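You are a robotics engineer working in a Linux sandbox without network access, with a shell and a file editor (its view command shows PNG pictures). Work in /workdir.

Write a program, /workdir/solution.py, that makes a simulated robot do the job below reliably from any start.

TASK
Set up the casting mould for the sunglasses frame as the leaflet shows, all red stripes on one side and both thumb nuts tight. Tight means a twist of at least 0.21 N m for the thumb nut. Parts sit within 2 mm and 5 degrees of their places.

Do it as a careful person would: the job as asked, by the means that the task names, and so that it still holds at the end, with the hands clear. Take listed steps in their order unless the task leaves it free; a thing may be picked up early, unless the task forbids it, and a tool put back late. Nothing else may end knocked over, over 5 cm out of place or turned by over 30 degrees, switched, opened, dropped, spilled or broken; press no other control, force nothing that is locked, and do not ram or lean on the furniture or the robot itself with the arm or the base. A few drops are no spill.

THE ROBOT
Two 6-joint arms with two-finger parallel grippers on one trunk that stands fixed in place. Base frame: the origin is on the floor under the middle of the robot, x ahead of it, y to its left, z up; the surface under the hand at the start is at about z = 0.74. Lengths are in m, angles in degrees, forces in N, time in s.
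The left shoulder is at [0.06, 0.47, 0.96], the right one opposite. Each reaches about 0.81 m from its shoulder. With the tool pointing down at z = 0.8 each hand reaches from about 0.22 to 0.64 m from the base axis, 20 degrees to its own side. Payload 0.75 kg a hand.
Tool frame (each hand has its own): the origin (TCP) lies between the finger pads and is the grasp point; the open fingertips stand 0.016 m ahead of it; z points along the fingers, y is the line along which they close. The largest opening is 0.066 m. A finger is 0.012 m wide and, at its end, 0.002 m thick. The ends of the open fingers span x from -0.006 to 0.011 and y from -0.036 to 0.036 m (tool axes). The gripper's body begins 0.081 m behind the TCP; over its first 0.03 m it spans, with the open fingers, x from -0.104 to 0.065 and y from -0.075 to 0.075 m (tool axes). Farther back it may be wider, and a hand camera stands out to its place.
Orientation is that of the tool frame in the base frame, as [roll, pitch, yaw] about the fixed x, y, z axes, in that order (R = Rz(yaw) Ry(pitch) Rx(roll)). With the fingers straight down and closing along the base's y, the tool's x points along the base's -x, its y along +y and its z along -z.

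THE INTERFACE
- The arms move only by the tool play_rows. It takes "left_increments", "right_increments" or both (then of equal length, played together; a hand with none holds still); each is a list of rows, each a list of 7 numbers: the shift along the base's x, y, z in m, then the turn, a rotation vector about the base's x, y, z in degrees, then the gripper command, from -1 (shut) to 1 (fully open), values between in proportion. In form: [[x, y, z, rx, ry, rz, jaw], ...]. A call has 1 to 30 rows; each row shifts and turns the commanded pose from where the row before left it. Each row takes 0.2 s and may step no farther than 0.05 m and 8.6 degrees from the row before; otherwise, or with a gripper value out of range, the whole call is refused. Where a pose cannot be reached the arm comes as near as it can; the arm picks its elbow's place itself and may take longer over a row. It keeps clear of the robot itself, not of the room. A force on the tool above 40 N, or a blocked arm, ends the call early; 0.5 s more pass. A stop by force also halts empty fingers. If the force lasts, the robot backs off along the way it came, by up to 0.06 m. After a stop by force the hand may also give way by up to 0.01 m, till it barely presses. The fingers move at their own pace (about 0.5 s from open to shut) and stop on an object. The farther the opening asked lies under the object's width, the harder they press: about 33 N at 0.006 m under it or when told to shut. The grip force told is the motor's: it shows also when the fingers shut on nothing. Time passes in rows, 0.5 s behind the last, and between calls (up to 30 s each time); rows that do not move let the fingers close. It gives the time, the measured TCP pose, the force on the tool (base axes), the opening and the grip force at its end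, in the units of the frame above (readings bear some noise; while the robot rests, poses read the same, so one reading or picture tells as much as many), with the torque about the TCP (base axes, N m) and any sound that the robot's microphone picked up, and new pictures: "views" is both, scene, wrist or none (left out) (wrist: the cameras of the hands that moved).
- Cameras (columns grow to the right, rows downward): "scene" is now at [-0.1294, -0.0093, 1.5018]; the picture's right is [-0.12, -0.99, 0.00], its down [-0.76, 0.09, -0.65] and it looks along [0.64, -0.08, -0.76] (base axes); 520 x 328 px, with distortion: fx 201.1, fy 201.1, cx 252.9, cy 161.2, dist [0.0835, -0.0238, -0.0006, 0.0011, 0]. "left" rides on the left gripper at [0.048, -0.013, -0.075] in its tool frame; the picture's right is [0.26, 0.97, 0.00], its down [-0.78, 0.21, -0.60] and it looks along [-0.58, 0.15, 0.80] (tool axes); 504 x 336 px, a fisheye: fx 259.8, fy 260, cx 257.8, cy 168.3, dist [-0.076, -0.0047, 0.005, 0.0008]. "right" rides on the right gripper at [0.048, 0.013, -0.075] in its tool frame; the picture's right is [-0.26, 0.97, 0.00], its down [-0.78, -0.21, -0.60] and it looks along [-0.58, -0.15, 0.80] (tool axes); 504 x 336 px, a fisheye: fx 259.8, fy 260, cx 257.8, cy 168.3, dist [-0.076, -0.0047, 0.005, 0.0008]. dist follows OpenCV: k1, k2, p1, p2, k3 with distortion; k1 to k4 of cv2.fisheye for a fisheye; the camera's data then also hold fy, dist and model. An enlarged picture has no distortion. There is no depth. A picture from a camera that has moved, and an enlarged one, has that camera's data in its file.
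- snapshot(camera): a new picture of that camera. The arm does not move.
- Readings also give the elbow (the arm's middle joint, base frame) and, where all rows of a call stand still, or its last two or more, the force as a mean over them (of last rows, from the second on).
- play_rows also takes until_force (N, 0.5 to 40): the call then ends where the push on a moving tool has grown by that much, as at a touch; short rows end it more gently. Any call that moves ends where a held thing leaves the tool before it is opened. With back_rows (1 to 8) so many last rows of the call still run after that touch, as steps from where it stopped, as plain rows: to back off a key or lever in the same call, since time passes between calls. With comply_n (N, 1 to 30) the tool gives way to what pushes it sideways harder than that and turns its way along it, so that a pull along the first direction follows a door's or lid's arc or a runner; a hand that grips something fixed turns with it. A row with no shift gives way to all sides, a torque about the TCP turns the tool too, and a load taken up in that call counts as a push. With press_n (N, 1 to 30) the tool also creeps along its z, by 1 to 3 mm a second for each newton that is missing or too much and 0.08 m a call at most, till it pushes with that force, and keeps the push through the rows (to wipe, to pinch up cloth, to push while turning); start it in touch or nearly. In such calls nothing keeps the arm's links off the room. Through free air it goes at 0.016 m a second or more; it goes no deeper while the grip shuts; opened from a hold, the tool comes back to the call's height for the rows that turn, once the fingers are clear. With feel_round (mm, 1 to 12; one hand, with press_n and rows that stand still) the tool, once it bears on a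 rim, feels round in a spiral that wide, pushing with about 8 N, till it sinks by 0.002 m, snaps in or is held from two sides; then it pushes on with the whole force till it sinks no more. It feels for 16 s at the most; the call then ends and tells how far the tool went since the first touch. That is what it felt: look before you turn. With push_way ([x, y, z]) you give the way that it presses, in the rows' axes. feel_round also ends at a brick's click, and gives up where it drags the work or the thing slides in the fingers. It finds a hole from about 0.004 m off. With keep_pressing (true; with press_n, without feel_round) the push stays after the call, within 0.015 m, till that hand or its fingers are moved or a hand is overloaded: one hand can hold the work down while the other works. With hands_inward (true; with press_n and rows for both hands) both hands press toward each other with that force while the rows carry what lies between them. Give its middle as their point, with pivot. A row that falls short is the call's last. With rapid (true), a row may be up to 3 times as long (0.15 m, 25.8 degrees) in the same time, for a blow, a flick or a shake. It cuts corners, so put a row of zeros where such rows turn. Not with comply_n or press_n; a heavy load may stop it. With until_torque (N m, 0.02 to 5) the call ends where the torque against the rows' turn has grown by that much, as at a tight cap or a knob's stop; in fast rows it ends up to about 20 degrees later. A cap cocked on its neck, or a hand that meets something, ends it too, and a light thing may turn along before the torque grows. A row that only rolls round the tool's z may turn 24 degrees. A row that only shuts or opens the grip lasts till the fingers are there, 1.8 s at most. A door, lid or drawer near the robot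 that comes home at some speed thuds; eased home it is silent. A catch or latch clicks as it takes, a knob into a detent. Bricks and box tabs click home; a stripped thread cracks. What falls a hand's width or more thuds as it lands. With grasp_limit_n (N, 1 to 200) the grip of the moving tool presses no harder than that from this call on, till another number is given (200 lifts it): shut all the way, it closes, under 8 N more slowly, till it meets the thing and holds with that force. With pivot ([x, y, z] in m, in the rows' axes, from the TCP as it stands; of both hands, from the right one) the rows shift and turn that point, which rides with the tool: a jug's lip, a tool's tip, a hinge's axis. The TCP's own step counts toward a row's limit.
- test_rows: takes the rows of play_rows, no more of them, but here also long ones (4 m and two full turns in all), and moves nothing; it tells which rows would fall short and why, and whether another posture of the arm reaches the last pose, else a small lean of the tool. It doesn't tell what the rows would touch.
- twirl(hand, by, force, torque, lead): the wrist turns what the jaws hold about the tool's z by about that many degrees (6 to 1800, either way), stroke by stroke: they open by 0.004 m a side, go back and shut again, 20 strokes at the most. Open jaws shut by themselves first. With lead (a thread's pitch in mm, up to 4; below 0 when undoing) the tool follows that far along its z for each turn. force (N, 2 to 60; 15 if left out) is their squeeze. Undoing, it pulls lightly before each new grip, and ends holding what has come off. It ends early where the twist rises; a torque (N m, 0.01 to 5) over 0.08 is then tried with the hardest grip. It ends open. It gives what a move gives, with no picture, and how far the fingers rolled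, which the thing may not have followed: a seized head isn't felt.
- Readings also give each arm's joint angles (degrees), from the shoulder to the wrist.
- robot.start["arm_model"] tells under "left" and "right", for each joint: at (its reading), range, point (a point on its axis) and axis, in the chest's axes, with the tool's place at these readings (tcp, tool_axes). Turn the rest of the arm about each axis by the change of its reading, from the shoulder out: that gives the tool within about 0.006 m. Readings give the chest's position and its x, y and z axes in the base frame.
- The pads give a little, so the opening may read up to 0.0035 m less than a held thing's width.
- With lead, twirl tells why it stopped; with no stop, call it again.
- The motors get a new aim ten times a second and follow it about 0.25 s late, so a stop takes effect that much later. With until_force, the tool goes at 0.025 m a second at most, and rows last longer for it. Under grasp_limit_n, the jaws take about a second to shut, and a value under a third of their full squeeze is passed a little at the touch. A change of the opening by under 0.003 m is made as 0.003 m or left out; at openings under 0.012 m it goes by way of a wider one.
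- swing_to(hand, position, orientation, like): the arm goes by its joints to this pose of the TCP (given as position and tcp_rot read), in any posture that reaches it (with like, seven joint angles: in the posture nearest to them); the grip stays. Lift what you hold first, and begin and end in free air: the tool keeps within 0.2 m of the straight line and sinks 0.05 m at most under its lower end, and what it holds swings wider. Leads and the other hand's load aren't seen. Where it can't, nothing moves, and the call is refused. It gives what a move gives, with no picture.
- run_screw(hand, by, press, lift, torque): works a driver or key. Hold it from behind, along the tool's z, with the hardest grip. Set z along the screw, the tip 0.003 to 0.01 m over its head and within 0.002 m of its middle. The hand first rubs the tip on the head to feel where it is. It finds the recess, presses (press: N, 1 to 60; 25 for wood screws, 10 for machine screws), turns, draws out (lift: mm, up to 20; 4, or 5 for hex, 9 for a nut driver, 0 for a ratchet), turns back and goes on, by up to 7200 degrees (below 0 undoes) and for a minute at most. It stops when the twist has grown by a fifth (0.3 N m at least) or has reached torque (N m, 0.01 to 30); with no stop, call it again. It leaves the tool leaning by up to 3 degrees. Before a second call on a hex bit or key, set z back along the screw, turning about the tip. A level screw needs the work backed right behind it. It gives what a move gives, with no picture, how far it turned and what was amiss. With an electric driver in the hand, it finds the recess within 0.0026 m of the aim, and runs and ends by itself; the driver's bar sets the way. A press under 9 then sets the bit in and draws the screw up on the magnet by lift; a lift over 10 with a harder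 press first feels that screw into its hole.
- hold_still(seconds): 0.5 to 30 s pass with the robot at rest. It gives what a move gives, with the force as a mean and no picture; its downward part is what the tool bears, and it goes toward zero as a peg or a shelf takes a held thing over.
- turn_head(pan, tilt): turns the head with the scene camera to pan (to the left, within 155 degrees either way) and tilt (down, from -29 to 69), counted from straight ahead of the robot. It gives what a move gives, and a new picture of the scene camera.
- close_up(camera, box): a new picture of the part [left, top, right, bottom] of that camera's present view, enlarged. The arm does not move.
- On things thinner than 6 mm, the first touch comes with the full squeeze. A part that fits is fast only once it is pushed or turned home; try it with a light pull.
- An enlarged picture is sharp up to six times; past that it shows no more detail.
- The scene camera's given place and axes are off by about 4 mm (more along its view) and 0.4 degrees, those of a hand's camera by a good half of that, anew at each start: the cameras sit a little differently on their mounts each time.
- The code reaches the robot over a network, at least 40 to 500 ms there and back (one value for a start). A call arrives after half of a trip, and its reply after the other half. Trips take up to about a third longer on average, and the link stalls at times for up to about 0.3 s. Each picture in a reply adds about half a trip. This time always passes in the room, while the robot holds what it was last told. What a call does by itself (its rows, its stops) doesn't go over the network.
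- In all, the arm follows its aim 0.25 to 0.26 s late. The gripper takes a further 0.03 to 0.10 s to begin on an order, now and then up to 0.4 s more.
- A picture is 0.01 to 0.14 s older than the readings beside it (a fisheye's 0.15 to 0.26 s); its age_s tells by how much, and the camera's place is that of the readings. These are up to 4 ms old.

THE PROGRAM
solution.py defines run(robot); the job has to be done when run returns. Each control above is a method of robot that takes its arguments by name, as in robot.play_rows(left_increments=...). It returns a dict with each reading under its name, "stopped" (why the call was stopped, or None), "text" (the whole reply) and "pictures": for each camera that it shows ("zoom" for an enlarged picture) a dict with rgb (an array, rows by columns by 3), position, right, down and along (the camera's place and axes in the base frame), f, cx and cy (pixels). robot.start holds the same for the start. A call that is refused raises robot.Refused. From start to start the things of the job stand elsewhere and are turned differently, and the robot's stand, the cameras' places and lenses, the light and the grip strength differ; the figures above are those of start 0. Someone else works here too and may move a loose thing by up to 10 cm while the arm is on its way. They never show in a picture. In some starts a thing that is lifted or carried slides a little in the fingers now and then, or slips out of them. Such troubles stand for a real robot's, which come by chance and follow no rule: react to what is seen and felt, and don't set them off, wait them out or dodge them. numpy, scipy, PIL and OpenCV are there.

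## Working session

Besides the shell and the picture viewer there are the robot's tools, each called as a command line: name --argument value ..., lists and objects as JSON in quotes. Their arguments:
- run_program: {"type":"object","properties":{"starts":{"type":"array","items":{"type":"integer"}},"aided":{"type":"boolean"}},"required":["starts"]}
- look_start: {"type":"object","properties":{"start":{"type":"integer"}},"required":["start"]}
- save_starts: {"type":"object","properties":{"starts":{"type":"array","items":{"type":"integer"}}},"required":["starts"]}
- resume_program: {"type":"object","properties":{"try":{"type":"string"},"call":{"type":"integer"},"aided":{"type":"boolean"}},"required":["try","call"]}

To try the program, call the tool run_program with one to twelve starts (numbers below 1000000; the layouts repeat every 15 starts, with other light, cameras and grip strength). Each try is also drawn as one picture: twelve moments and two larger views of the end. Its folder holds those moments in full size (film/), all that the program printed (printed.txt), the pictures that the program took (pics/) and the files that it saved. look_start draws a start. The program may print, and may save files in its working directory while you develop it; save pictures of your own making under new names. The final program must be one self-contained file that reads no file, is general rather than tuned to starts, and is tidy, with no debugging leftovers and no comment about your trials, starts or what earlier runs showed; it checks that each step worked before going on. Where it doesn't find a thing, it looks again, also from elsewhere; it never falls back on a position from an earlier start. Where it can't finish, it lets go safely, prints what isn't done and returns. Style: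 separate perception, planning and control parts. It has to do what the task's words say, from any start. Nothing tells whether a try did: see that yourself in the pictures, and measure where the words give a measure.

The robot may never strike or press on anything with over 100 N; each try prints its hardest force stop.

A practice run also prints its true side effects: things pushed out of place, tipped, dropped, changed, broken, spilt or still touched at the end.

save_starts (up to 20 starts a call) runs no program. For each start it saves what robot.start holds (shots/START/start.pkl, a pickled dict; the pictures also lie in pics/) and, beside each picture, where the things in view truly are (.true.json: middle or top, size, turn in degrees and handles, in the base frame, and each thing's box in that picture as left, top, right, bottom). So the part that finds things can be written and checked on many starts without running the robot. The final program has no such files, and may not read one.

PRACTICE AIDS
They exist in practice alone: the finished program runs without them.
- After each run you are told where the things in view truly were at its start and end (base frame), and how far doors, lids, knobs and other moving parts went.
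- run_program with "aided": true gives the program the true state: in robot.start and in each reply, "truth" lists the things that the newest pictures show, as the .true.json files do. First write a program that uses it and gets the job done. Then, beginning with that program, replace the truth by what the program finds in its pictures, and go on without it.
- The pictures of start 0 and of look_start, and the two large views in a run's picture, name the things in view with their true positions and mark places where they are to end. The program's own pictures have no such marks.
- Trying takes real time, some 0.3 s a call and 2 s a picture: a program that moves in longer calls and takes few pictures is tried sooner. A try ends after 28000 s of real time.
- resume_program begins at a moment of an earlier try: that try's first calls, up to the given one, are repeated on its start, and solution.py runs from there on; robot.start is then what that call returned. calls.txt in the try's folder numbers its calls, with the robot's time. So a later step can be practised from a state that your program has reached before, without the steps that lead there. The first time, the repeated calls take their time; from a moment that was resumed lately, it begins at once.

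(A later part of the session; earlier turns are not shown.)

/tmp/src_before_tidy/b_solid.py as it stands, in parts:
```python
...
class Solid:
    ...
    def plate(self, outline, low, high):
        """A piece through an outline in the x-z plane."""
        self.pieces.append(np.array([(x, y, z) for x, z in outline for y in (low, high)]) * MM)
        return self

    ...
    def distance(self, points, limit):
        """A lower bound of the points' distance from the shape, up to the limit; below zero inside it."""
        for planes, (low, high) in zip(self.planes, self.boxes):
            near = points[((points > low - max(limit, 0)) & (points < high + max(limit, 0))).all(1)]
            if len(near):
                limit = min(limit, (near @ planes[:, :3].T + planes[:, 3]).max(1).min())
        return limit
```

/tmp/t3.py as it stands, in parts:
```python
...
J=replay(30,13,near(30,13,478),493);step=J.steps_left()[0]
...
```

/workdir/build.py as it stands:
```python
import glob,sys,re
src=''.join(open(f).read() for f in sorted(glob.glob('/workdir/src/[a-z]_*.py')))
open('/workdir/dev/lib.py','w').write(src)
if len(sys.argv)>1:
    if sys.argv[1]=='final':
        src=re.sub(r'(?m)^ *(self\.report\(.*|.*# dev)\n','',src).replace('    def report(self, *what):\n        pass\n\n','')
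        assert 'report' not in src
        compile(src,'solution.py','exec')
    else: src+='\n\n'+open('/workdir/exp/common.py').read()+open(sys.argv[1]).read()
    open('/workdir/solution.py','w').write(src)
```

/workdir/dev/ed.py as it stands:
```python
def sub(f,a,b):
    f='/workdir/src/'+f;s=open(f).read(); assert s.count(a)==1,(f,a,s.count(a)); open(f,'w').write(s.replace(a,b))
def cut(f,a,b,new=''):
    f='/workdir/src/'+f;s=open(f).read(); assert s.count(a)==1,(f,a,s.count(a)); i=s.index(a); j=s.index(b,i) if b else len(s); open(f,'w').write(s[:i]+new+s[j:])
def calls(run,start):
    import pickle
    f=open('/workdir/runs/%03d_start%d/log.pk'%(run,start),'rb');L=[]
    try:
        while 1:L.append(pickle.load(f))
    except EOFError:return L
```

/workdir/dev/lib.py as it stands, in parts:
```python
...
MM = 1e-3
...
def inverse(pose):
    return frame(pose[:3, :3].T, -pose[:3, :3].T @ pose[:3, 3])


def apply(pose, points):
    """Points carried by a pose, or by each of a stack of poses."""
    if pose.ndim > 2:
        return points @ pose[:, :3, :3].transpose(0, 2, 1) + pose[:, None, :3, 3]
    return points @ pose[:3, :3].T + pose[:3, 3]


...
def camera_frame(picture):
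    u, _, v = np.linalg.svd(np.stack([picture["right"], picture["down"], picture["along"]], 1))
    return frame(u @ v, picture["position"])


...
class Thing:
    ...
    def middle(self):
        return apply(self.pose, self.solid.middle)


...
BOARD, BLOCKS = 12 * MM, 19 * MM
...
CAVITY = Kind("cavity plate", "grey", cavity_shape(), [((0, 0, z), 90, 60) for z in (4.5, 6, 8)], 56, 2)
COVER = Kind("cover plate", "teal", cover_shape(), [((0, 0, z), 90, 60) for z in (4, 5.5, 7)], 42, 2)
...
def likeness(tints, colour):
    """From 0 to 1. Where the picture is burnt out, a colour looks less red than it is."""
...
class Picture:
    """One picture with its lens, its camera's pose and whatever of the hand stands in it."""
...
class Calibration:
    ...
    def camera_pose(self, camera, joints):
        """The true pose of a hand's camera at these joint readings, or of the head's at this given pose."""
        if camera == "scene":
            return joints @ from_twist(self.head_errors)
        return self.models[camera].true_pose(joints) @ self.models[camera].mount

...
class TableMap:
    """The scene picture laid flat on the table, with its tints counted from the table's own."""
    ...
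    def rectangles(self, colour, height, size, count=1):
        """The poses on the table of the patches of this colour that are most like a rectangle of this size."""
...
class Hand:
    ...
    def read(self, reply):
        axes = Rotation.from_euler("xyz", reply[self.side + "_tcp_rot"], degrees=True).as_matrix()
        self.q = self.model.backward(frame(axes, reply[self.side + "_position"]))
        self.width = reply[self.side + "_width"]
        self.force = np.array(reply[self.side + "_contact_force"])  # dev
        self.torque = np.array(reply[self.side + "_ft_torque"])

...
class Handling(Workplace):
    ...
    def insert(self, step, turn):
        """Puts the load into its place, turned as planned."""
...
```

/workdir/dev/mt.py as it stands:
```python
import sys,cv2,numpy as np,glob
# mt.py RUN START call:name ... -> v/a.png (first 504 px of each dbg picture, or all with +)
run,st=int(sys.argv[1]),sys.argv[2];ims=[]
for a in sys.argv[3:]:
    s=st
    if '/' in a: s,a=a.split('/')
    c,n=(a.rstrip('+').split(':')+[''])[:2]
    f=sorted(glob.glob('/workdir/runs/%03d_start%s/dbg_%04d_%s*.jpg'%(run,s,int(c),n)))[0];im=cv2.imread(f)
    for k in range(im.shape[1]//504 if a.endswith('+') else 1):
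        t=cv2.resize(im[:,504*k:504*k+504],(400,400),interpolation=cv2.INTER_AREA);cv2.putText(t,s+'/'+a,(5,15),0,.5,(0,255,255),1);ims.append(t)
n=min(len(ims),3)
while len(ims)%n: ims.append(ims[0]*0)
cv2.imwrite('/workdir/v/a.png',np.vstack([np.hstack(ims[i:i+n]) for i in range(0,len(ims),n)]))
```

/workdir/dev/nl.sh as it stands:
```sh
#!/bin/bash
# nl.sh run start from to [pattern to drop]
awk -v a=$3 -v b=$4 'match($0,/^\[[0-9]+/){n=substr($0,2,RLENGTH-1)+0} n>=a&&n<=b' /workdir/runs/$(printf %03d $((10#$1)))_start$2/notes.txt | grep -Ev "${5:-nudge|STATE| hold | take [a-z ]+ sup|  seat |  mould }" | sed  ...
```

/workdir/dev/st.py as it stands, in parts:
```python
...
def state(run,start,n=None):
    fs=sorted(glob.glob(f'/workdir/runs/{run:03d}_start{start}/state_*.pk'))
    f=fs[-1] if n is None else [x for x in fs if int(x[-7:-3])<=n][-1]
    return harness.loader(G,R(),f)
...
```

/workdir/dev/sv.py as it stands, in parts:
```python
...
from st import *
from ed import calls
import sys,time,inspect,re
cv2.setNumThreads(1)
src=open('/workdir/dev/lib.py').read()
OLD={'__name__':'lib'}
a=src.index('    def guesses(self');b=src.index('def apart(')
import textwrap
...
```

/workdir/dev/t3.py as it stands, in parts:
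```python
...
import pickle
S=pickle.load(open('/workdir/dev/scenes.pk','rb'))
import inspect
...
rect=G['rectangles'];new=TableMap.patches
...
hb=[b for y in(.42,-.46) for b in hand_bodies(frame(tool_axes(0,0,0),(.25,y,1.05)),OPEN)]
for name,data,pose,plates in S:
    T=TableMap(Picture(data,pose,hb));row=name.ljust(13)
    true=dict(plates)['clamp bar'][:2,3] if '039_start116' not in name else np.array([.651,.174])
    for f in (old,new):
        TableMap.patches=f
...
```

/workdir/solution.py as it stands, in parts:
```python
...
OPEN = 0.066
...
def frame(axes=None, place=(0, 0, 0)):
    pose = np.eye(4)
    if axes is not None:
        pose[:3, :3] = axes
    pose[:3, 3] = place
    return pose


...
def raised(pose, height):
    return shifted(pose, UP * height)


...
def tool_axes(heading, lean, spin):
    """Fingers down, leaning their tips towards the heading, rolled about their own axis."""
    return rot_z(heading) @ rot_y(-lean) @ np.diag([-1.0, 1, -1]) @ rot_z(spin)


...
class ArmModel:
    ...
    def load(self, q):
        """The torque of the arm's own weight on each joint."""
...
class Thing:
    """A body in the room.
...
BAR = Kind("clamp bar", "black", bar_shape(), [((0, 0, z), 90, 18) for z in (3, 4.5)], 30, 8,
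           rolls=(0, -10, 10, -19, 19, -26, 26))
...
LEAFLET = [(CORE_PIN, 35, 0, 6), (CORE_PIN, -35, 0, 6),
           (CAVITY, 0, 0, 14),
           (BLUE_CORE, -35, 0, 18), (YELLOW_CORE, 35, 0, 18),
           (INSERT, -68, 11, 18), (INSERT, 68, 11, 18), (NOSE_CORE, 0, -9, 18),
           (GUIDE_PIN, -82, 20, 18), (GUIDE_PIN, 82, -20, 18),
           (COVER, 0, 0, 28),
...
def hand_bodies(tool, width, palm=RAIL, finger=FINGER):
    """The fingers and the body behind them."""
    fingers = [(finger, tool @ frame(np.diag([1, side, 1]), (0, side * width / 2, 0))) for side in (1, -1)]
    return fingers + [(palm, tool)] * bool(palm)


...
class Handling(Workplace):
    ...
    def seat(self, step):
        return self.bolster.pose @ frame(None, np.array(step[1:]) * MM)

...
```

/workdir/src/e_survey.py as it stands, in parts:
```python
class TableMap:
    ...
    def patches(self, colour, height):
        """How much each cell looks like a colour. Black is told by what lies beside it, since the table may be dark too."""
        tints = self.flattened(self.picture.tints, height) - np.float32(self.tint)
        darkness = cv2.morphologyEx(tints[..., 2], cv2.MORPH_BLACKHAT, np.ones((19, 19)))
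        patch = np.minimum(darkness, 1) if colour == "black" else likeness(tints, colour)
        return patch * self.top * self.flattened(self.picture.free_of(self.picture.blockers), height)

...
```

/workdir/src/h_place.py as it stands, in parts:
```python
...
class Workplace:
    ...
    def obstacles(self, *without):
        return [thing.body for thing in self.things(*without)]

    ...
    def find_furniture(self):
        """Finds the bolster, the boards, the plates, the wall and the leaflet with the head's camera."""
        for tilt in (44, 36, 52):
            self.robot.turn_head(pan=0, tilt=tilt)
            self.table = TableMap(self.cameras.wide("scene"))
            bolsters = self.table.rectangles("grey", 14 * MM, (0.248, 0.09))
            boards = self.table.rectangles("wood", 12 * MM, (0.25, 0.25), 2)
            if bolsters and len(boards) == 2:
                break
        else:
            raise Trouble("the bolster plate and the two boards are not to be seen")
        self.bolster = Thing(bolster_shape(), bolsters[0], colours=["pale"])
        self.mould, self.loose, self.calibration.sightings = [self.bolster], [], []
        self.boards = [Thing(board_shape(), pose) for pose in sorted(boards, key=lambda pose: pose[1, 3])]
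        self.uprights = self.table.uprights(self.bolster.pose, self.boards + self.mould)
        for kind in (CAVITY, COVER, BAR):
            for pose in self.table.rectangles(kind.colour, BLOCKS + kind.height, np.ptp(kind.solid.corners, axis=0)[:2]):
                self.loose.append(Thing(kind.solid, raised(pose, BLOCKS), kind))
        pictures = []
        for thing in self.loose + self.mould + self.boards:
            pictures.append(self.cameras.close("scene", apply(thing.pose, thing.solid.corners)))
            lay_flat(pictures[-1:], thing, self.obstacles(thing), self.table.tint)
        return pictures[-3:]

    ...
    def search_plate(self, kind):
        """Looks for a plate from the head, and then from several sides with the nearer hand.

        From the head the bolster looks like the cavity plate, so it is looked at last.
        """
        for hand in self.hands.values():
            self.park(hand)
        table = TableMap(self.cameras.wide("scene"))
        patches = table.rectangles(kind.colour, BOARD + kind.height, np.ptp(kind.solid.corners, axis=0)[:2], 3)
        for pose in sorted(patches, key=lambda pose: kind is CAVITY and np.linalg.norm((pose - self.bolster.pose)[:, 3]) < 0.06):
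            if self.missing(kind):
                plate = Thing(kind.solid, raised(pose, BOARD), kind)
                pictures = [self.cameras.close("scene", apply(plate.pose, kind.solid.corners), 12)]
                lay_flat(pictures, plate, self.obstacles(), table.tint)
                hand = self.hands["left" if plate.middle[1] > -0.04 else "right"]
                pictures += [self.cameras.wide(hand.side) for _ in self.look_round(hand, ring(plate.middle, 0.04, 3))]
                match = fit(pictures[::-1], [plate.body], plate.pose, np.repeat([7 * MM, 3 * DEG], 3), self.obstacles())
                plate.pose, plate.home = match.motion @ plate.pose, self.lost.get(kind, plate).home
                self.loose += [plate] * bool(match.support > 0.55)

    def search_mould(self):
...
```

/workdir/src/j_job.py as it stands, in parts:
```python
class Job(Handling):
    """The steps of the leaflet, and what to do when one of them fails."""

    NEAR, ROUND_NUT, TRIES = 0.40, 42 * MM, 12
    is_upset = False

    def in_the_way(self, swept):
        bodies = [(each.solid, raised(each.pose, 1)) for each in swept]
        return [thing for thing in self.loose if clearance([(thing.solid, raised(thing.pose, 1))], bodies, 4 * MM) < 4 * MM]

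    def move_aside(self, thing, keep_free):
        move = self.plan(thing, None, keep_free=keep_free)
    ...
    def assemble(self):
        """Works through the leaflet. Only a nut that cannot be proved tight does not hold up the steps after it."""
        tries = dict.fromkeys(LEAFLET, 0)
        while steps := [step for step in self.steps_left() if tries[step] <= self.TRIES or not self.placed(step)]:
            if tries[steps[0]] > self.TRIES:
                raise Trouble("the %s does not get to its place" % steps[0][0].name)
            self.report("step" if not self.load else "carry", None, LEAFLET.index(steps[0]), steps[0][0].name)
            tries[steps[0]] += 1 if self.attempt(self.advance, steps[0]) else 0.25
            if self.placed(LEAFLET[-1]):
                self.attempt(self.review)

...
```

```bash
cd /workdir && python3 - <<'E'
import sys;sys.path.insert(0,'/workdir/dev')
from ed import *
sub('e_survey.py','''        patch = np.minimum(darkness, 1) if colour == "black" else likeness(tints, colour)
''','''        patch = np.minimum(darkness / 1.3, 1) * (1 - likeness(tints, "teal")) if colour == "black" else likeness(tints, colour)
''')
E
python3 build.py && cd dev && python3 - <<'E'
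s=open('t3.py').read()
s=s.replace("for name,data,pose,plates in S:","""from ed import calls
L=calls(39,116);J=state(39,116,801)
for k in range(802,830):
    if L[k]['name']=='snapshot' and L[k]['kw']['camera']=='scene':
        d=L[k]['r']['pictures']['scene'];d={**d,'rgb':cv2.imdecode(d['rgb'],1)};S.append(('039_start116 %d'%k,d,J.calibration.camera_pose('scene',camera_frame(d)),S[0][3]))
for name,data,pose,plates in S:""").replace("for f in (old,new):","for f in (new,):")
open('t3.py','w').write(s)
E
time timeout 560 python3 t3.py | paste - -
```

```text
029_start1    | 0.61 off 13 false 0.19 [0.5  0.06]	029_start11   | 0.59 off  3 false 0.29 [ 0.4  -0.35]
029_start12   | 0.55 off  7 false 0.24 [ 0.4  -0.37]	029_start14   | 0.57 off  7 false 0.18 [ 0.32 -0.32]
029_start3    | 0.58 off 13 false 0.16 [ 0.59 -0.31]	029_start6    | 0.56 off 16 false 0.20 [ 0.3 -0.4]
029_start8    | 0.54 off 11 false 0.15 [ 0.46 -0.43]	030_start10   | 0.56 off  3 false 0.26 [ 0.31 -0.36]
030_start13   | 0.58 off  2 false 0.15 [0.62 0.35]	030_start16   | 0.60 off 18 false 0.19 [0.5  0.07]
030_start18   | 0.58 off 22 false 0.18 [0.65 0.12]	030_start2    | 0.56 off  1 false 0.22 [ 0.32 -0.35]
030_start27   | 0.58 off  5 false 0.24 [ 0.4  -0.37]	030_start9    | 0.58 off 10 false 0.22 [ 0.35 -0.3 ]
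031_start0    | 0.60 off  3 false 0.23 [ 0.36 -0.32]	031_start12   | 0.55 off  7 false 0.22 [ 0.4  -0.37]
031_start4    | 0.60 off 11 false 0.30 [ 0.3  -0.31]	031_start5    | 0.60 off  4 false 0.18 [ 0.35 -0.28]
031_start7    | 0.58 off 12 false 0.27 [ 0.36 -0.33]	031_start9    | 0.57 off 10 false 0.22 [ 0.35 -0.3 ]
032_start21   | 0.55 off  7 false 0.18 [ 0.32 -0.39]	032_start23   | 0.56 off  3 false 0.18 [ 0.46 -0.42]
032_start26   | 0.54 off 12 false 0.22 [ 0.41 -0.37]	032_start29   | 0.57 off 22 false 0.22 [ 0.31 -0.34]
032_start33   | 0.58 off  4 false 0.18 [0.68 0.34]	032_start46   | 0.61 off  4 false 0.16 [0.5  0.06]
034_start105  | 0.59 off  2 false 0.19 [ 0.36 -0.32]	034_start107  | 0.58 off  4 false 0.26 [ 0.32 -0.32]
034_start109  | 0.52 off  2 false 0.24 [ 0.31 -0.32]	034_start110  | 0.56 off  7 false 0.17 [0.56 0.13]
034_start112  | 0.55 off  4 false 0.22 [ 0.36 -0.33]	034_start114  | 0.54 off 13 false 0.22 [ 0.37 -0.3 ]
035_start106  | 0.61 off 20 false 0.17 [0.49 0.07]	035_start108  | 0.57 off  2 false 0.17 [0.69 0.34]
035_start111  | 0.53 off  8 false 0.18 [ 0.32 -0.4 ]	035_start115  | 0.57 off  7 false 0.18 [ 0.31 -0.36]
035_start117  | 0.49 off  6 false 0.20 [ 0.4  -0.37]	035_start118  | 0.59 off  4 false 0.18 [0.6  0.13]
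039_start113  | 0.56 off  9 false 0.17 [0.64 0.35]	039_start116  | 0.43 off  6 false 0.17 [ 0.41 -0.36]
039_start119  | 0.59 off  2 false 0.19 [ 0.31 -0.33]	039_start123  | 0.54 off 19 false 0.16 [ 0.58 -0.29]
039_start124  | 0.57 off  5 false 0.30 [ 0.31 -0.32]	039_start130  | 0.51 off  3 false 0.16 [ 0.32 -0.38]
039_start116 807 | 0.44 off  7 false 0.26 [ 0.4  -0.09]	039_start116 818 | 0.44 off  7 false 0.27 [ 0.4  -0.09]
039_start116 829 | 0.44 off  7 false 0.26 [ 0.4  -0.09]	
real	0m34.094s
user	0m31.538s
sys	0m3.480s
```

```bash
cd /workdir && grep -n "def \|^class" src/b_solid.py; python3 - <<'E'
import sys;sys.path.insert(0,'/workdir/dev')
from ed import *
sub('h_place.py','''                self.loose += [plate] * bool(match.support > 0.55)
''','''                is_free = all(solid.distance(apply(inverse(place), plate.middle[None]), 1 * MM) > 0 for solid, place in self.obstacles())
                self.loose += [plate] * bool(match.support > 0.55 and is_free)
''')
E
grep -n "def distance" -A14 src/b_solid.py; cd dev; python3 - <<'E'
s=open('t3.py').read()
s=s[:s.index('from ed import')]+'''
for name,data,pose,plates in S:
    T=TableMap(Picture(data,pose,hb));row=name.ljust(13)
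    for kind in (CAVITY,COVER):
        true=dict(plates)[kind.name][:2,3]
        F,m=rect(T,kind.colour,BLOCKS+kind.height,np.ptp(kind.solid.corners,axis=0)[:2],3)
        d=np.linalg.norm(F[:,:2]-true,axis=1);row+=' | %.2f %.2f'%(m[d<.025].max(initial=0),m[d>.11].max())
    for c,h,sz,n in (("grey", 14 * MM, (0.248, 0.09),1),("wood", 12 * MM, (0.25, 0.25), 2)):
        F,m=rect(T,c,h,sz,3);o=np.argsort(-m);got=[]
        for k in o:
            if all(np.linalg.norm(F[k,:2]-F[j,:2])>.2 for j in got): got.append(k)
        row+=' | '+' '.join('%.2f'%m[k] for k in got[:n+1])
    print(row,flush=True)
'''
open('t4.py','w').write(s)
E
timeout 500 python3 t4.py
```

```text
3:def circle(radius, x=0, y=0, corners=32):
9:def rounded(outline, radius):
19:def box(length, width, radius=0, x=0, y=0):
24:def grown(outline, by):
31:class Solid:
34:    def __init__(self, spacing):
38:    def add_edges(self, a, b, face_a, face_b, ring):
46:    def loft(self, rings, hollow=False, stands=False):
61:    def prism(self, outline, low, high, top=0, bottom=0):
66:    def turned(self, profile, x=0, y=0, stands=False):
69:    def hole(self, outline, z, chamfer=0, through=False):
77:    def plate(self, outline, low, high):
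82:    def mark(self, points):
89:    def finish(self):
101:    def seen_edges(self, eye):
108:    def hides(self, points, eye, margin=-0.25 * MM):
123:    def distance(self, points, limit):
123:    def distance(self, points, limit):
124-        """A lower bound of the points' distance from the shape, up to the limit; below zero inside it."""
125-        for planes, (low, high) in zip(self.planes, self.boxes):
126-            near = points[((points > low - max(limit, 0)) & (points < high + max(limit, 0))).all(1)]
127-            if len(near):
128-                limit = min(limit, (near @ planes[:, :3].T + planes[:, 3]).max(1).min())
129-        return limit
029_start1    | 0.75 0.48 | 0.47 0.19 | 0.64 0.56 | 0.65 0.23 0.09
029_start11   | 0.73 0.45 | 0.50 0.19 | 0.71 0.55 | 0.66 0.25 0.03
029_start12   | 0.74 0.56 | 0.49 0.18 | 0.69 0.57 | 0.68 0.25 0.07
029_start14   | 0.73 0.51 | 0.48 0.18 | 0.70 0.55 | 0.72 0.23 0.08
029_start3    | 0.72 0.56 | 0.48 0.18 | 0.67 0.55 | 0.61 0.20 0.04
029_start6    | 0.74 0.46 | 0.46 0.17 | 0.64 0.54 | 0.62 0.22 0.05
029_start8    | 0.72 0.47 | 0.48 0.17 | 0.72 0.56 | 0.71 0.25 0.08
030_start10   | 0.75 0.45 | 0.51 0.19 | 0.73 0.53 | 0.65 0.23 0.05
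030_start13   | 0.73 0.47 | 0.50 0.19 | 0.65 0.58 | 0.66 0.25 0.10
030_start16   | 0.75 0.50 | 0.50 0.19 | 0.74 0.53 | 0.75 0.27 0.12
030_start18   | 0.73 0.45 | 0.50 0.19 | 0.68 0.54 | 0.67 0.22 0.04
030_start2    | 0.72 0.45 | 0.45 0.18 | 0.62 0.57 | 0.56 0.21 0.05
030_start27   | 0.72 0.61 | 0.48 0.19 | 0.71 0.55 | 0.69 0.23 0.06
030_start9    | 0.73 0.46 | 0.48 0.17 | 0.69 0.53 | 0.73 0.22 0.09
031_start0    | 0.73 0.48 | 0.47 0.18 | 0.66 0.55 | 0.66 0.24 0.08
031_start12   | 0.74 0.58 | 0.49 0.18 | 0.67 0.57 | 0.69 0.26 0.07
031_start4    | 0.76 0.52 | 0.50 0.17 | 0.73 0.55 | 0.73 0.24 0.05
031_start5    | 0.75 0.44 | 0.50 0.19 | 0.71 0.55 | 0.73 0.26 0.05
031_start7    | 0.72 0.43 | 0.48 0.18 | 0.70 0.56 | 0.72 0.21 0.05
031_start9    | 0.73 0.45 | 0.48 0.17 | 0.69 0.53 | 0.73 0.22 0.09
032_start21   | 0.75 0.46 | 0.50 0.18 | 0.70 0.54 | 0.66 0.25 0.04
032_start23   | 0.72 0.47 | 0.52 0.18 | 0.72 0.57 | 0.70 0.23 0.09
032_start26   | 0.72 0.47 | 0.47 0.18 | 0.65 0.56 | 0.62 0.24 0.04
032_start29   | 0.75 0.49 | 0.51 0.18 | 0.67 0.56 | 0.71 0.26 0.05
032_start33   | 0.73 0.53 | 0.46 0.17 | 0.63 0.57 | 0.58 0.17 0.04
032_start46   | 0.76 0.47 | 0.51 0.19 | 0.72 0.54 | 0.72 0.26 0.06
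034_start105  | 0.74 0.51 | 0.46 0.18 | 0.63 0.56 | 0.65 0.25 0.07
034_start107  | 0.74 0.48 | 0.45 0.17 | 0.66 0.56 | 0.64 0.21 0.06
034_start109  | 0.73 0.44 | 0.45 0.17 | 0.64 0.58 | 0.64 0.22 0.06
034_start110  | 0.71 0.44 | 0.48 0.18 | 0.65 0.56 | 0.68 0.24 0.07
034_start112  | 0.71 0.44 | 0.50 0.19 | 0.69 0.55 | 0.71 0.22 0.05
034_start114  | 0.70 0.48 | 0.46 0.18 | 0.66 0.56 | 0.67 0.21 0.07
035_start106  | 0.76 0.48 | 0.53 0.19 | 0.70 0.56 | 0.72 0.27 0.06
035_start108  | 0.74 0.53 | 0.47 0.18 | 0.64 0.57 | 0.62 0.22 0.07
035_start111  | 0.75 0.44 | 0.46 0.17 | 0.63 0.55 | 0.62 0.23 0.04
035_start115  | 0.74 0.45 | 0.47 0.18 | 0.68 0.54 | 0.62 0.22 0.05
035_start117  | 0.70 0.53 | 0.47 0.18 | 0.64 0.57 | 0.66 0.23 0.07
035_start118  | 0.73 0.44 | 0.49 0.18 | 0.63 0.56 | 0.68 0.23 0.04
039_start113  | 0.74 0.47 | 0.46 0.17 | 0.63 0.59 | 0.62 0.22 0.07
039_start116  | 0.73 0.46 | 0.42 0.18 | 0.58 0.57 | 0.59 0.23 0.04
039_start119  | 0.73 0.45 | 0.50 0.19 | 0.65 0.57 | 0.59 0.21 0.04
039_start123  | 0.73 0.50 | 0.51 0.18 | 0.68 0.57 | 0.67 0.20 0.08
039_start124  | 0.76 0.54 | 0.52 0.18 | 0.68 0.57 | 0.71 0.25 0.05
039_start130  | 0.73 0.44 | 0.43 0.18 | 0.61 0.54 | 0.58 0.21 0.08
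```

```bash
cd /workdir && grep -n "TROUBLE\|plan guide\|plan riser\|plan vent" runs/039_start124/notes.txt | sed -E 's/^[0-9]+:\[([0-9]+)\|[0-9|]+\] */\1 /; s/ +/ /g' | cut -c1-150
```

```text
226 TROUBLE the left arm was stopped: stopped in row 5 (left hand): the held thing left the tool; the commanded pose is now the measured one
409 TROUBLE the hinge insert does not sit right
501 TROUBLE the nose core does not go into its place
526 plan guide pin right cost 0.87 w6 final True lean 15>15 q [ 50. 58. 48. 13. 63. 135.] end [423. 34. 758.]
538 replan guide pin right cost 0.73 w6 final True lean 15>15 q [ 50. 58. 49. 12. 62. 135.] end [423. 34. 758.]
558 plan guide pin right cost 0.60 w6 final True lean 0>0 q [ 46. 36. 91. 2. 54. -136.] end [ 379. -130. 758.]
576 replan guide pin right cost 0.60 w6 final True lean 0>0 q [ 46. 36. 90. 2. 55. -120.] end [ 379. -130. 758.]
593 TROUBLE the guide pin does not go into its place
596 replan guide pin right cost 0.69 w6 final True lean 15>15 q [ 49. 46. 73. -4. 76. 139.] end [ 379. -129. 758.]
612 TROUBLE the guide pin does not go into its place
615 replan guide pin right cost 0.61 w6 final True lean 3>3 q [47. 37. 88. 1. 57. 62.] end [ 380. -130. 758.]
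620 TROUBLE the guide pin is not to be made out in the fingers
623 replan guide pin None
634 plan guide pin right cost 0.60 w6 final True lean 0>0 q [ 46. 36. 90. 2. 54. -61.] end [ 380. -130. 758.]
647 replan guide pin right cost 0.62 w6 final True lean 1>1 q [ 46. 37. 90. 2. 55. -75.] end [ 380. -130. 758.]
659 TROUBLE the guide pin does not go into its place
662 replan guide pin right cost 0.76 w6 final True lean 1>1 q [46. 36. 91. 3. 53. 88.] end [ 380. -129. 758.]
678 TROUBLE the guide pin does not go into its place
681 replan guide pin right cost 0.89 w6 final True lean 1>1 q [ 46. 36. 90. 2. 53. -135.] end [ 380. -129. 758.]
699 TROUBLE the guide pin does not go into its place
702 replan guide pin None
714 TROUBLE the guide pin was set down askew
730 plan guide pin right cost 0.72 w6 final True lean 15>15 q [ 49. 46. 73. -4. 75. -26.] end [ 380. -129. 758.]
743 replan guide pin right cost 0.69 w6 final True lean 15>15 q [ 49. 45. 74. -4. 75. -25.] end [ 380. -129. 758.]
755 TROUBLE the guide pin does not go into its place
758 replan guide pin right cost 0.84 w6 final True lean 15>15 q [ 50. 30. 104. -12. 35. -136.] end [ 380. -129. 758.]
769 TROUBLE the guide pin does not go into its place
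772 replan guide pin right cost 0.91 w6 final True lean 14>14 q [ 53. 36. 93. -16. 52. -88.] end [ 380. -129. 758.]
784 TROUBLE the guide pin does not go into its place
787 replan guide pin None
798 plan guide pin right cost 0.84 w6 final True lean 15>15 q [ 50. 31. 103. -13. 36. 45.] end [ 380. -129. 758.]
811 replan guide pin right cost 0.75 w6 final True lean 15>15 q [ 50. 30. 103. -12. 36. 44.] end [ 380. -129. 758.]
1534 plan riser right cost 0.62 w12 final True lean 5>5 q [ 55. 52. 54. 5. 70. 141.] end [373. 17. 773.]
1548 replan riser right cost 0.61 w12 final True lean 5>5 q [ 56. 52. 54. 5. 70. 141.] end [373. 17. 773.]
1566 plan riser right cost 2.71 w12 final False lean 0>0 q [ 62. 46. 76. 2. 58. -81.] end [317. -34. 746.]
1581 replan riser right cost 2.51 w12 final False lean 90>0 q [ 62. 46. 76. 3. 59. -82.] end [317. -34. 746.]
1593 plan riser right cost 1.60 w12 final True lean 30>60 q [ 69. 54. 73. -49. 90. -50.] end [ 372. -119. 773.]
1607 replan riser right cost 1.11 w12 final True lean 60>60 q [ 69. 54. 73. -50. 90. -51.] end [ 372. -119. 773.]
1624 TROUBLE the riser does not go into its place
1627 replan riser right cost 1.42 w12 final True lean 60>60 q [ 71. 41. 103. -71. 65. -45.] end [ 372. -119. 773.]
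1642 TROUBLE the riser does not go into its place
1645 replan riser right cost 1.68 w12 final True lean 60>60 q [ 66. 62. 56. -43. 104. -51.] end [ 373. -118. 773.]
1657 TROUBLE the riser does not go into its place
1660 replan riser None
1672 plan riser right cost 1.79 w12 final True lean 30>60 q [28. 56. 65. 51. 98. 43.] end [ 372. -119. 773.]
1685 replan riser right cost 1.12 w12 final True lean 61>61 q [28. 57. 64. 51. 99. 44.] end [ 372. -119. 773.]
```

```bash
cd /workdir && python3 - <<'E'
import sys;sys.path.insert(0,'/workdir/dev')
from ed import *
sub('h_place.py','''            bolsters = self.table.rectangles("grey", 14 * MM, (0.248, 0.09))
            boards = self.table.rectangles("wood", 12 * MM, (0.25, 0.25), 2)
''','''            boards = self.table.rectangles("wood", 12 * MM, (0.25, 0.25), 2)
            bolsters = [pose for pose in self.table.rectangles("grey", 14 * MM, (0.248, 0.09), 3)
                        if all(np.linalg.norm((pose - board)[:, 3]) > 0.18 for board in boards)]
''')
sub('h_place.py','''                is_free = all(solid.distance(apply(inverse(place), plate.middle[None]), 1 * MM) > 0 for solid, place in self.obstacles())
                self.loose += [plate] * bool(match.support > 0.55 and is_free)
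''','''                gaps = [solid.distance(apply(inverse(place), plate.middle[None]), 1 * MM) for solid, place in self.obstacles()]
                self.loose += [plate] * bool(match.support > 0.55 and min(gaps) > 0)
''')
E
W=140 dev/nl.sh 39 124 576 615 'nudge|STATE'; W=140 dev/nl.sh 39 124 647 700 'nudge|STATE|bear|check_hold';  W=140 dev/nl.sh 39 124 811 835 'nudge|STATE'; ls runs/039_start124 | grep -E "dbg_0(5[7-9]|6|8[01])" | tr '\n' ' '
```

```text
576 fit check_hold mm [-1.36 0.11 0.06] deg [0.32 -0.27 -0.02] sup 0.48 n 50
576 fit check_hold mm [-1.62 0.04 0.55] deg [0.43 -0.12 -0.01] sup 0.51 n 47
576 fit check_hold mm [-1.54 0.06 0.39] deg [0.61 -0.17 -0.01] sup 0.50 n 47
576 carry 9 guide pin
576 replan guide pin right cost 0.60 w6 final True lean 0>0 q [46. 36. 90. 2. 55. -120.] end [379. -130. 758.]
581 fit check_hold mm [0.1 -0. -0.16] deg [-0.08 -0.26 0.] sup 0.53 n 48
581 fit check_hold mm [0.03 0.22 1.3] deg [-4.9 15.03 -0.1] sup 0.57 n 84
581 fit sight_mould mm [0.17 0.18 -0.01] deg [0.2 -0.25 0.1] sup 0.69 n 1922
589 near [-0.76 0.81 3.41] [0.28 0.11 -0.11]
590 sink [-2.1 1.46 10.32] [0.2 0.13 0.03]
591 bear 0.7 3 [-2.14 1.58 10.03] [-0. 0.07 -0.12]
592 bear 1.3 3 [-2.24 1.62 9.73] [0.09 0.05 -0.04]
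593 bear 0.7 7 [-2.72 1.72 8.43] [-0.07 0.19 0.01]
593 TROUBLE the guide pin does not go into its place
593 carry 9 guide pin
596 replan guide pin right cost 0.69 w6 final True lean 15>15 q [49. 46. 73. -4. 76. 139.] end [379. -129. 758.]
602 fit check_hold mm [0.44 0.13 0.09] deg [-0.28 -3.85 0.08] sup 0.39 n 86
602 fit check_hold mm [1.1 0.24 -2.7] deg [1.8 -14.33 -0.66] sup 0.61 n 65
602 fit sight_mould mm [0.22 -0.54 0.12] deg [-0.14 -0.6 -0.01] sup 0.64 n 942
608 near [-0.34 -0.09 4.17] [0.14 -0.15 -0.04]
609 sink [-0.38 0.09 9.38] [0.04 -0.14 0.18]
610 bear 0.7 3 [-0.43 0.28 9.16] [0.04 -0.04 0.08]
611 bear 1.3 3 [-0.58 0.57 8.95] [0.04 0.06 -0.03]
612 bear 0.7 7 [-0.72 0.41 8.74] [-0.06 0.15 -0.23]
612 TROUBLE the guide pin does not go into its place
612 carry 9 guide pin
615 replan guide pin right cost 0.61 w6 final True lean 3>3 q [47. 37. 88. 1. 57. 62.] end [380. -130. 758.]
647 carry 9 guide pin
647 replan guide pin right cost 0.62 w6 final True lean 1>1 q [46. 37. 90. 2. 55. -75.] end [380. -130. 758.]
652 fit sight_mould mm [0.1 1.16 -0.57] deg [0.06 -0.21 0.15] sup 0.70 n 1243
655 near [-0.22 0. 1.04] [0.23 0.01 -0.05]
656 sink [0.77 0.91 9.69] [0.29 -0.44 -0.14]
659 TROUBLE the guide pin does not go into its place
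659 carry 9 guide pin
662 replan guide pin right cost 0.76 w6 final True lean 1>1 q [46. 36. 91. 3. 53. 88.] end [380. -129. 758.]
667 fit sight_mould mm [0.65 0.06 0.08] deg [0.05 -0.45 0.12] sup 0.68 n 1332
674 near [0.12 0.73 3.67] [-0.21 0.12 0.12]
675 sink [0.97 1.66 9.83] [0.07 0.28 0.04]
678 TROUBLE the guide pin does not go into its place
678 carry 9 guide pin
681 replan guide pin right cost 0.89 w6 final True lean 1>1 q [46. 36. 90. 2. 53. -135.] end [380. -129. 758.]
687 fit sight_mould mm [-0.61 -0.37 0.48] deg [0.14 0.14 -0.17] sup 0.69 n 2723
695 near [0.74 0.29 4.31] [0.14 0.02 0.34]
696 sink [-1.09 -0.18 8.42] [-0.44 0.29 -0.18]
699 TROUBLE the guide pin does not go into its place
699 carry 9 guide pin
811 fit check_hold mm [-1.68 0.06 0.19] deg [0.58 -0.22 -0.17] sup 0.64 n 85
811 fit check_hold mm [-1.88 0.01 0.58] deg [0.54 0.05 -0.21] sup 0.65 n 88
811 fit check_hold mm [-1.81 0.03 0.46] deg [0.81 -0.05 -0.08] sup 0.64 n 84
811 carry 9 guide pin
811 replan guide pin right cost 0.75 w6 final True lean 15>15 q [50. 30. 103. -12. 36. 44.] end [380. -129. 758.]
816 fit check_hold mm [-0.15 -0.03 0.36] deg [-0.31 0.13 0.07] sup 0.62 n 82
816 fit check_hold mm [-0.2 -0.05 0.46] deg [-0.36 0.2 0.07] sup 0.64 n 79
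816 fit sight_mould mm [0.69 0.19 -0.33] deg [0.14 -1.73 -0.01] sup 0.62 n 2128
816 fit sight_mould mm [0.69 0.18 -0.35] deg [0.15 -1.75 -0.] sup 0.62 n 2129
823 near [0.01 -0.02 3.34] [0.01 -0.2 0.02]
824 sink [0.21 0.32 6.85] [0.3 0.22 -0.35]
825 sink [0.38 0.69 0.4] [0.16 0.4 -0.26]
826 home [0.24 0.26 0.42] [-0.11 0.31 -0.25]
832 fit sight_mould mm [0.26 -0.25 -0.37] deg [-0.09 -1.01 -0.01] sup 0.61 n 2730
832 fit sight_mould mm [0.25 -0.23 -0.36] deg [-0.09 -1.02 -0.01] sup 0.61 n 2731
832 fit measure mm [-0.15 -0.11 0.42] deg [-0.61 0.11 -0.02] sup 0.64 n 118
832 seat guide pin side 0.2 high 0.4..0.4 lean 0.6 sup 0.64 n 118 2
832 step 10 cover plate
dbg_0576_check_hold.jpg dbg_0581_check_hold.jpg dbg_0581_sight_mould.jpg dbg_0602_check_hold.jpg dbg_0602_sight_mould.jpg dbg_0620_check_hold.jpg dbg_0626_check_hold.jpg dbg_0637_pinch.jpg dbg_0647_check_hold.jpg dbg_0652_check_hold.jpg dbg_0652_sight_mould.jpg dbg_0667_check_hold.jpg dbg_0667_sight_mould.jpg dbg_0687_check_hold.jpg dbg_0687_sight_mould.jpg dbg_0801_pinch.jpg dbg_0811_check_hold.jpg dbg_0816_check_hold.jpg dbg_0816_sight_mould.jpg 
```

```bash
cd /workdir/dev && W=140 ./nl.sh 39 124 647 700 '^$' | grep check_hold; python3 mt.py 39 124 576:check 581:check 602:check 652:check 667:check 687:check 652:sight 667:sight 816:check
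```

```text
647 fit check_hold mm [-1.51 0.1 -0.61] deg [0.21 -0.56 -0.01] sup 0.60 n 61
647 fit check_hold mm [-1.47 0.11 -0.7] deg [0.22 -0.6 -0.01] sup 0.60 n 61
647 fit check_hold mm [-1.49 0.1 -0.65] deg [0.13 -0.58 -0.01] sup 0.60 n 61
652 fit check_hold mm [-0.11 0.01 0.17] deg [0.05 0.09 -0.] sup 0.50 n 63
652 fit check_hold mm [-0.18 -0.01 0.31] deg [0.06 0.13 0.01] sup 0.50 n 63
667 fit check_hold mm [-0.01 -0.01 -0.07] deg [-0.11 -0.02 0.] sup 0.54 n 64
667 fit check_hold mm [1.15 0.17 0.39] deg [-3.33 16. -0.21] sup 0.52 n 96
687 fit check_hold mm [0.03 0.02 -0.2] deg [-0.04 -0.25 -0.01] sup 0.46 n 61
687 fit check_hold mm [0.83 0.59 0.01] deg [-3.77 6.21 -0.45] sup 0.50 n 87
```

View /workdir/v/a.png

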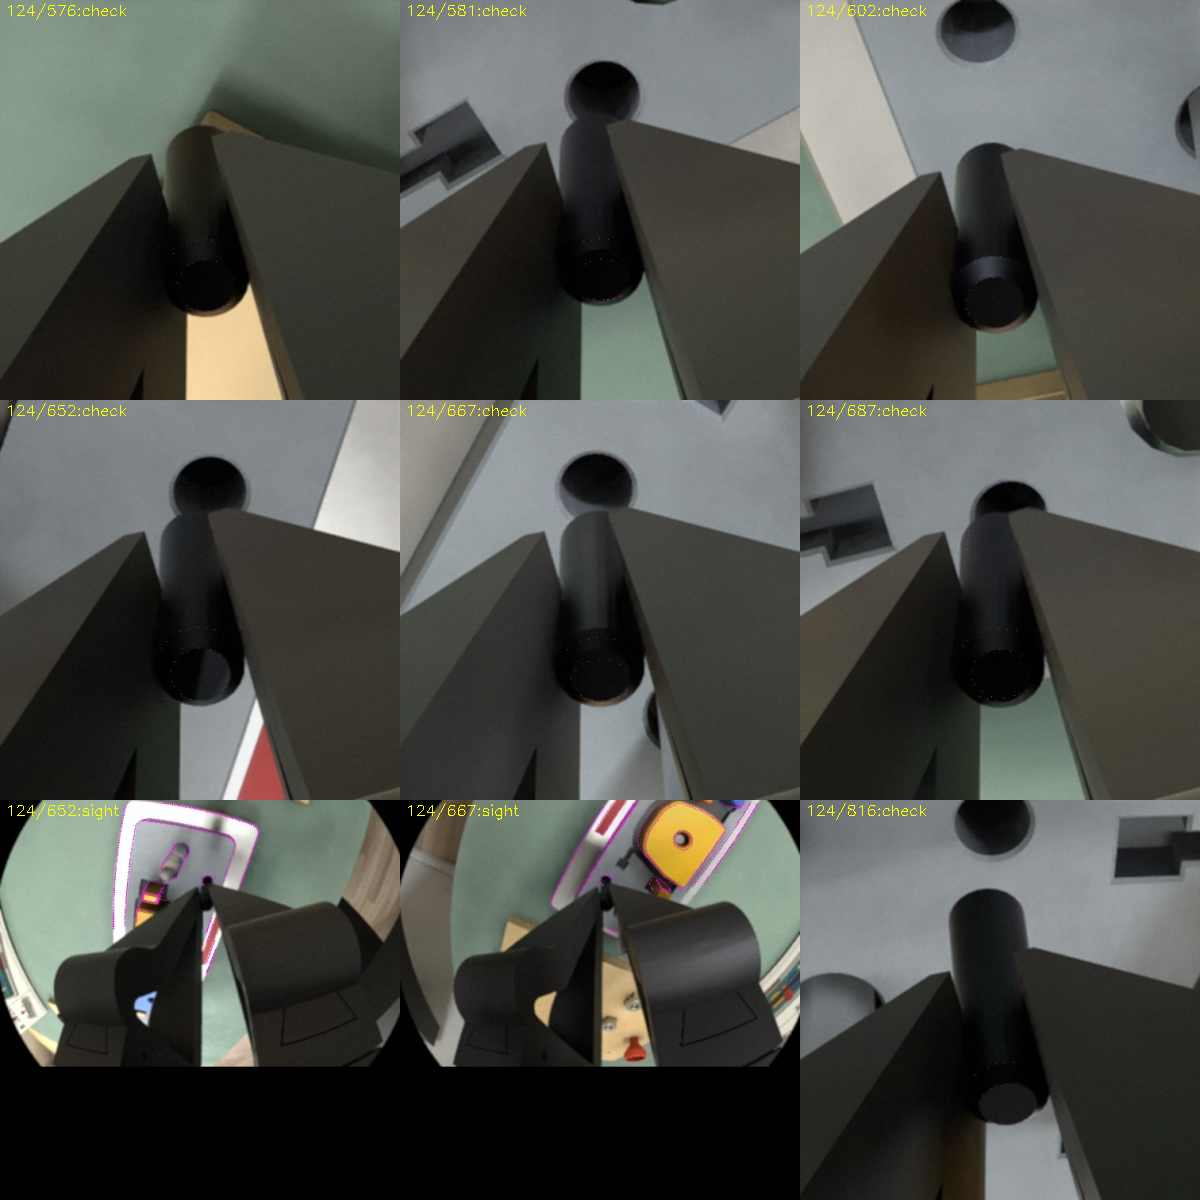

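```bash
cd /workdir && python3 - <<'E'
import sys;sys.path.insert(0,'/workdir/dev')
from ed import *
sub('j_job.py','NEAR, ROUND_NUT, TRIES = 0.40, 42 * MM, 12','NEAR, ROUND_NUT, TRIES = 0.40, 42 * MM, 24')
sub('j_job.py','steps[0]) else 0.25','steps[0]) else 0.5')
E
python3 build.py && cat > dev/t5.py <<'E'
from st import *
import pickle
S=pickle.load(open('/workdir/dev/scenes.pk','rb'))
hb=[b for y in(.42,-.46) for b in hand_bodies(frame(tool_axes(0,0,0),(.25,y,1.05)),OPEN)]
for name,data,pose,plates in S[-14:]:
    T=TableMap(Picture(data,pose,hb))
    boards = T.rectangles("wood", 12 * MM, (0.25, 0.25), 2)
    B=T.rectangles("grey", 14 * MM, (0.248, 0.09), 3)
    print(name,[((p[:2,3]/MM).round().tolist(),round(min(np.linalg.norm((p - b)[:, 3]) for b in boards),2)) for p in B][:2])
J=state(39,116,797);pl=Thing(BAR.solid,J.seat(LEAFLET[11]),BAR)
for z in (0,-.028):
    pl.pose=raised(J.seat(LEAFLET[11]),z);print(min(solid.distance(apply(inverse(place), pl.middle[None]), 1 * MM) for solid, place in J.obstacles()))
E
(cd dev && python3 t5.py); python3 build.py final && awk 'length>130{print FILENAME": "FNR}' solution.py; wc -l solution.py; python3 -m pyflakes solution.py 2>&1 | head; cp solution.py dev/final_040.py
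```

```text
034_start112 [([535.0, -42.0], np.float64(0.28)), ([464.0, 276.0], np.float64(0.07))]
034_start114 [([540.0, -40.0], np.float64(0.28)), ([460.0, 247.0], np.float64(0.06))]
035_start106 [([468.0, -95.0], np.float64(0.28)), ([368.0, 208.0], np.float64(0.06))]
035_start108 [([632.0, -40.0], np.float64(0.28)), ([535.0, 248.0], np.float64(0.05))]
035_start111 [([485.0, -98.0], np.float64(0.28)), ([392.0, 171.0], np.float64(0.06))]
035_start115 [([488.0, -93.0], np.float64(0.28)), ([378.0, 205.0], np.float64(0.07))]
035_start117 [([578.0, -95.0], np.float64(0.28)), ([517.0, 241.0], np.float64(0.07))]
035_start118 [([523.0, -42.0], np.float64(0.28)), ([444.0, 259.0], np.float64(0.06))]
039_start113 [([538.0, -37.0], np.float64(0.28)), ([465.0, 252.0], np.float64(0.07))]
039_start116 [([583.0, -90.0], np.float64(0.28)), ([501.0, 239.0], np.float64(0.07))]
039_start119 [([485.0, -45.0], np.float64(0.28)), ([410.0, 267.0], np.float64(0.06))]
039_start123 [([618.0, -37.0], np.float64(0.28)), ([505.0, 250.0], np.float64(0.07))]
039_start124 [([480.0, -40.0], np.float64(0.28)), ([408.0, 249.0], np.float64(0.06))]
039_start130 [([488.0, -95.0], np.float64(0.28)), ([380.0, 205.0], np.float64(0.07))]
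0.001
-0.0020000000000000018
2309 solution.py
python3.13: No module named pyflakes
```

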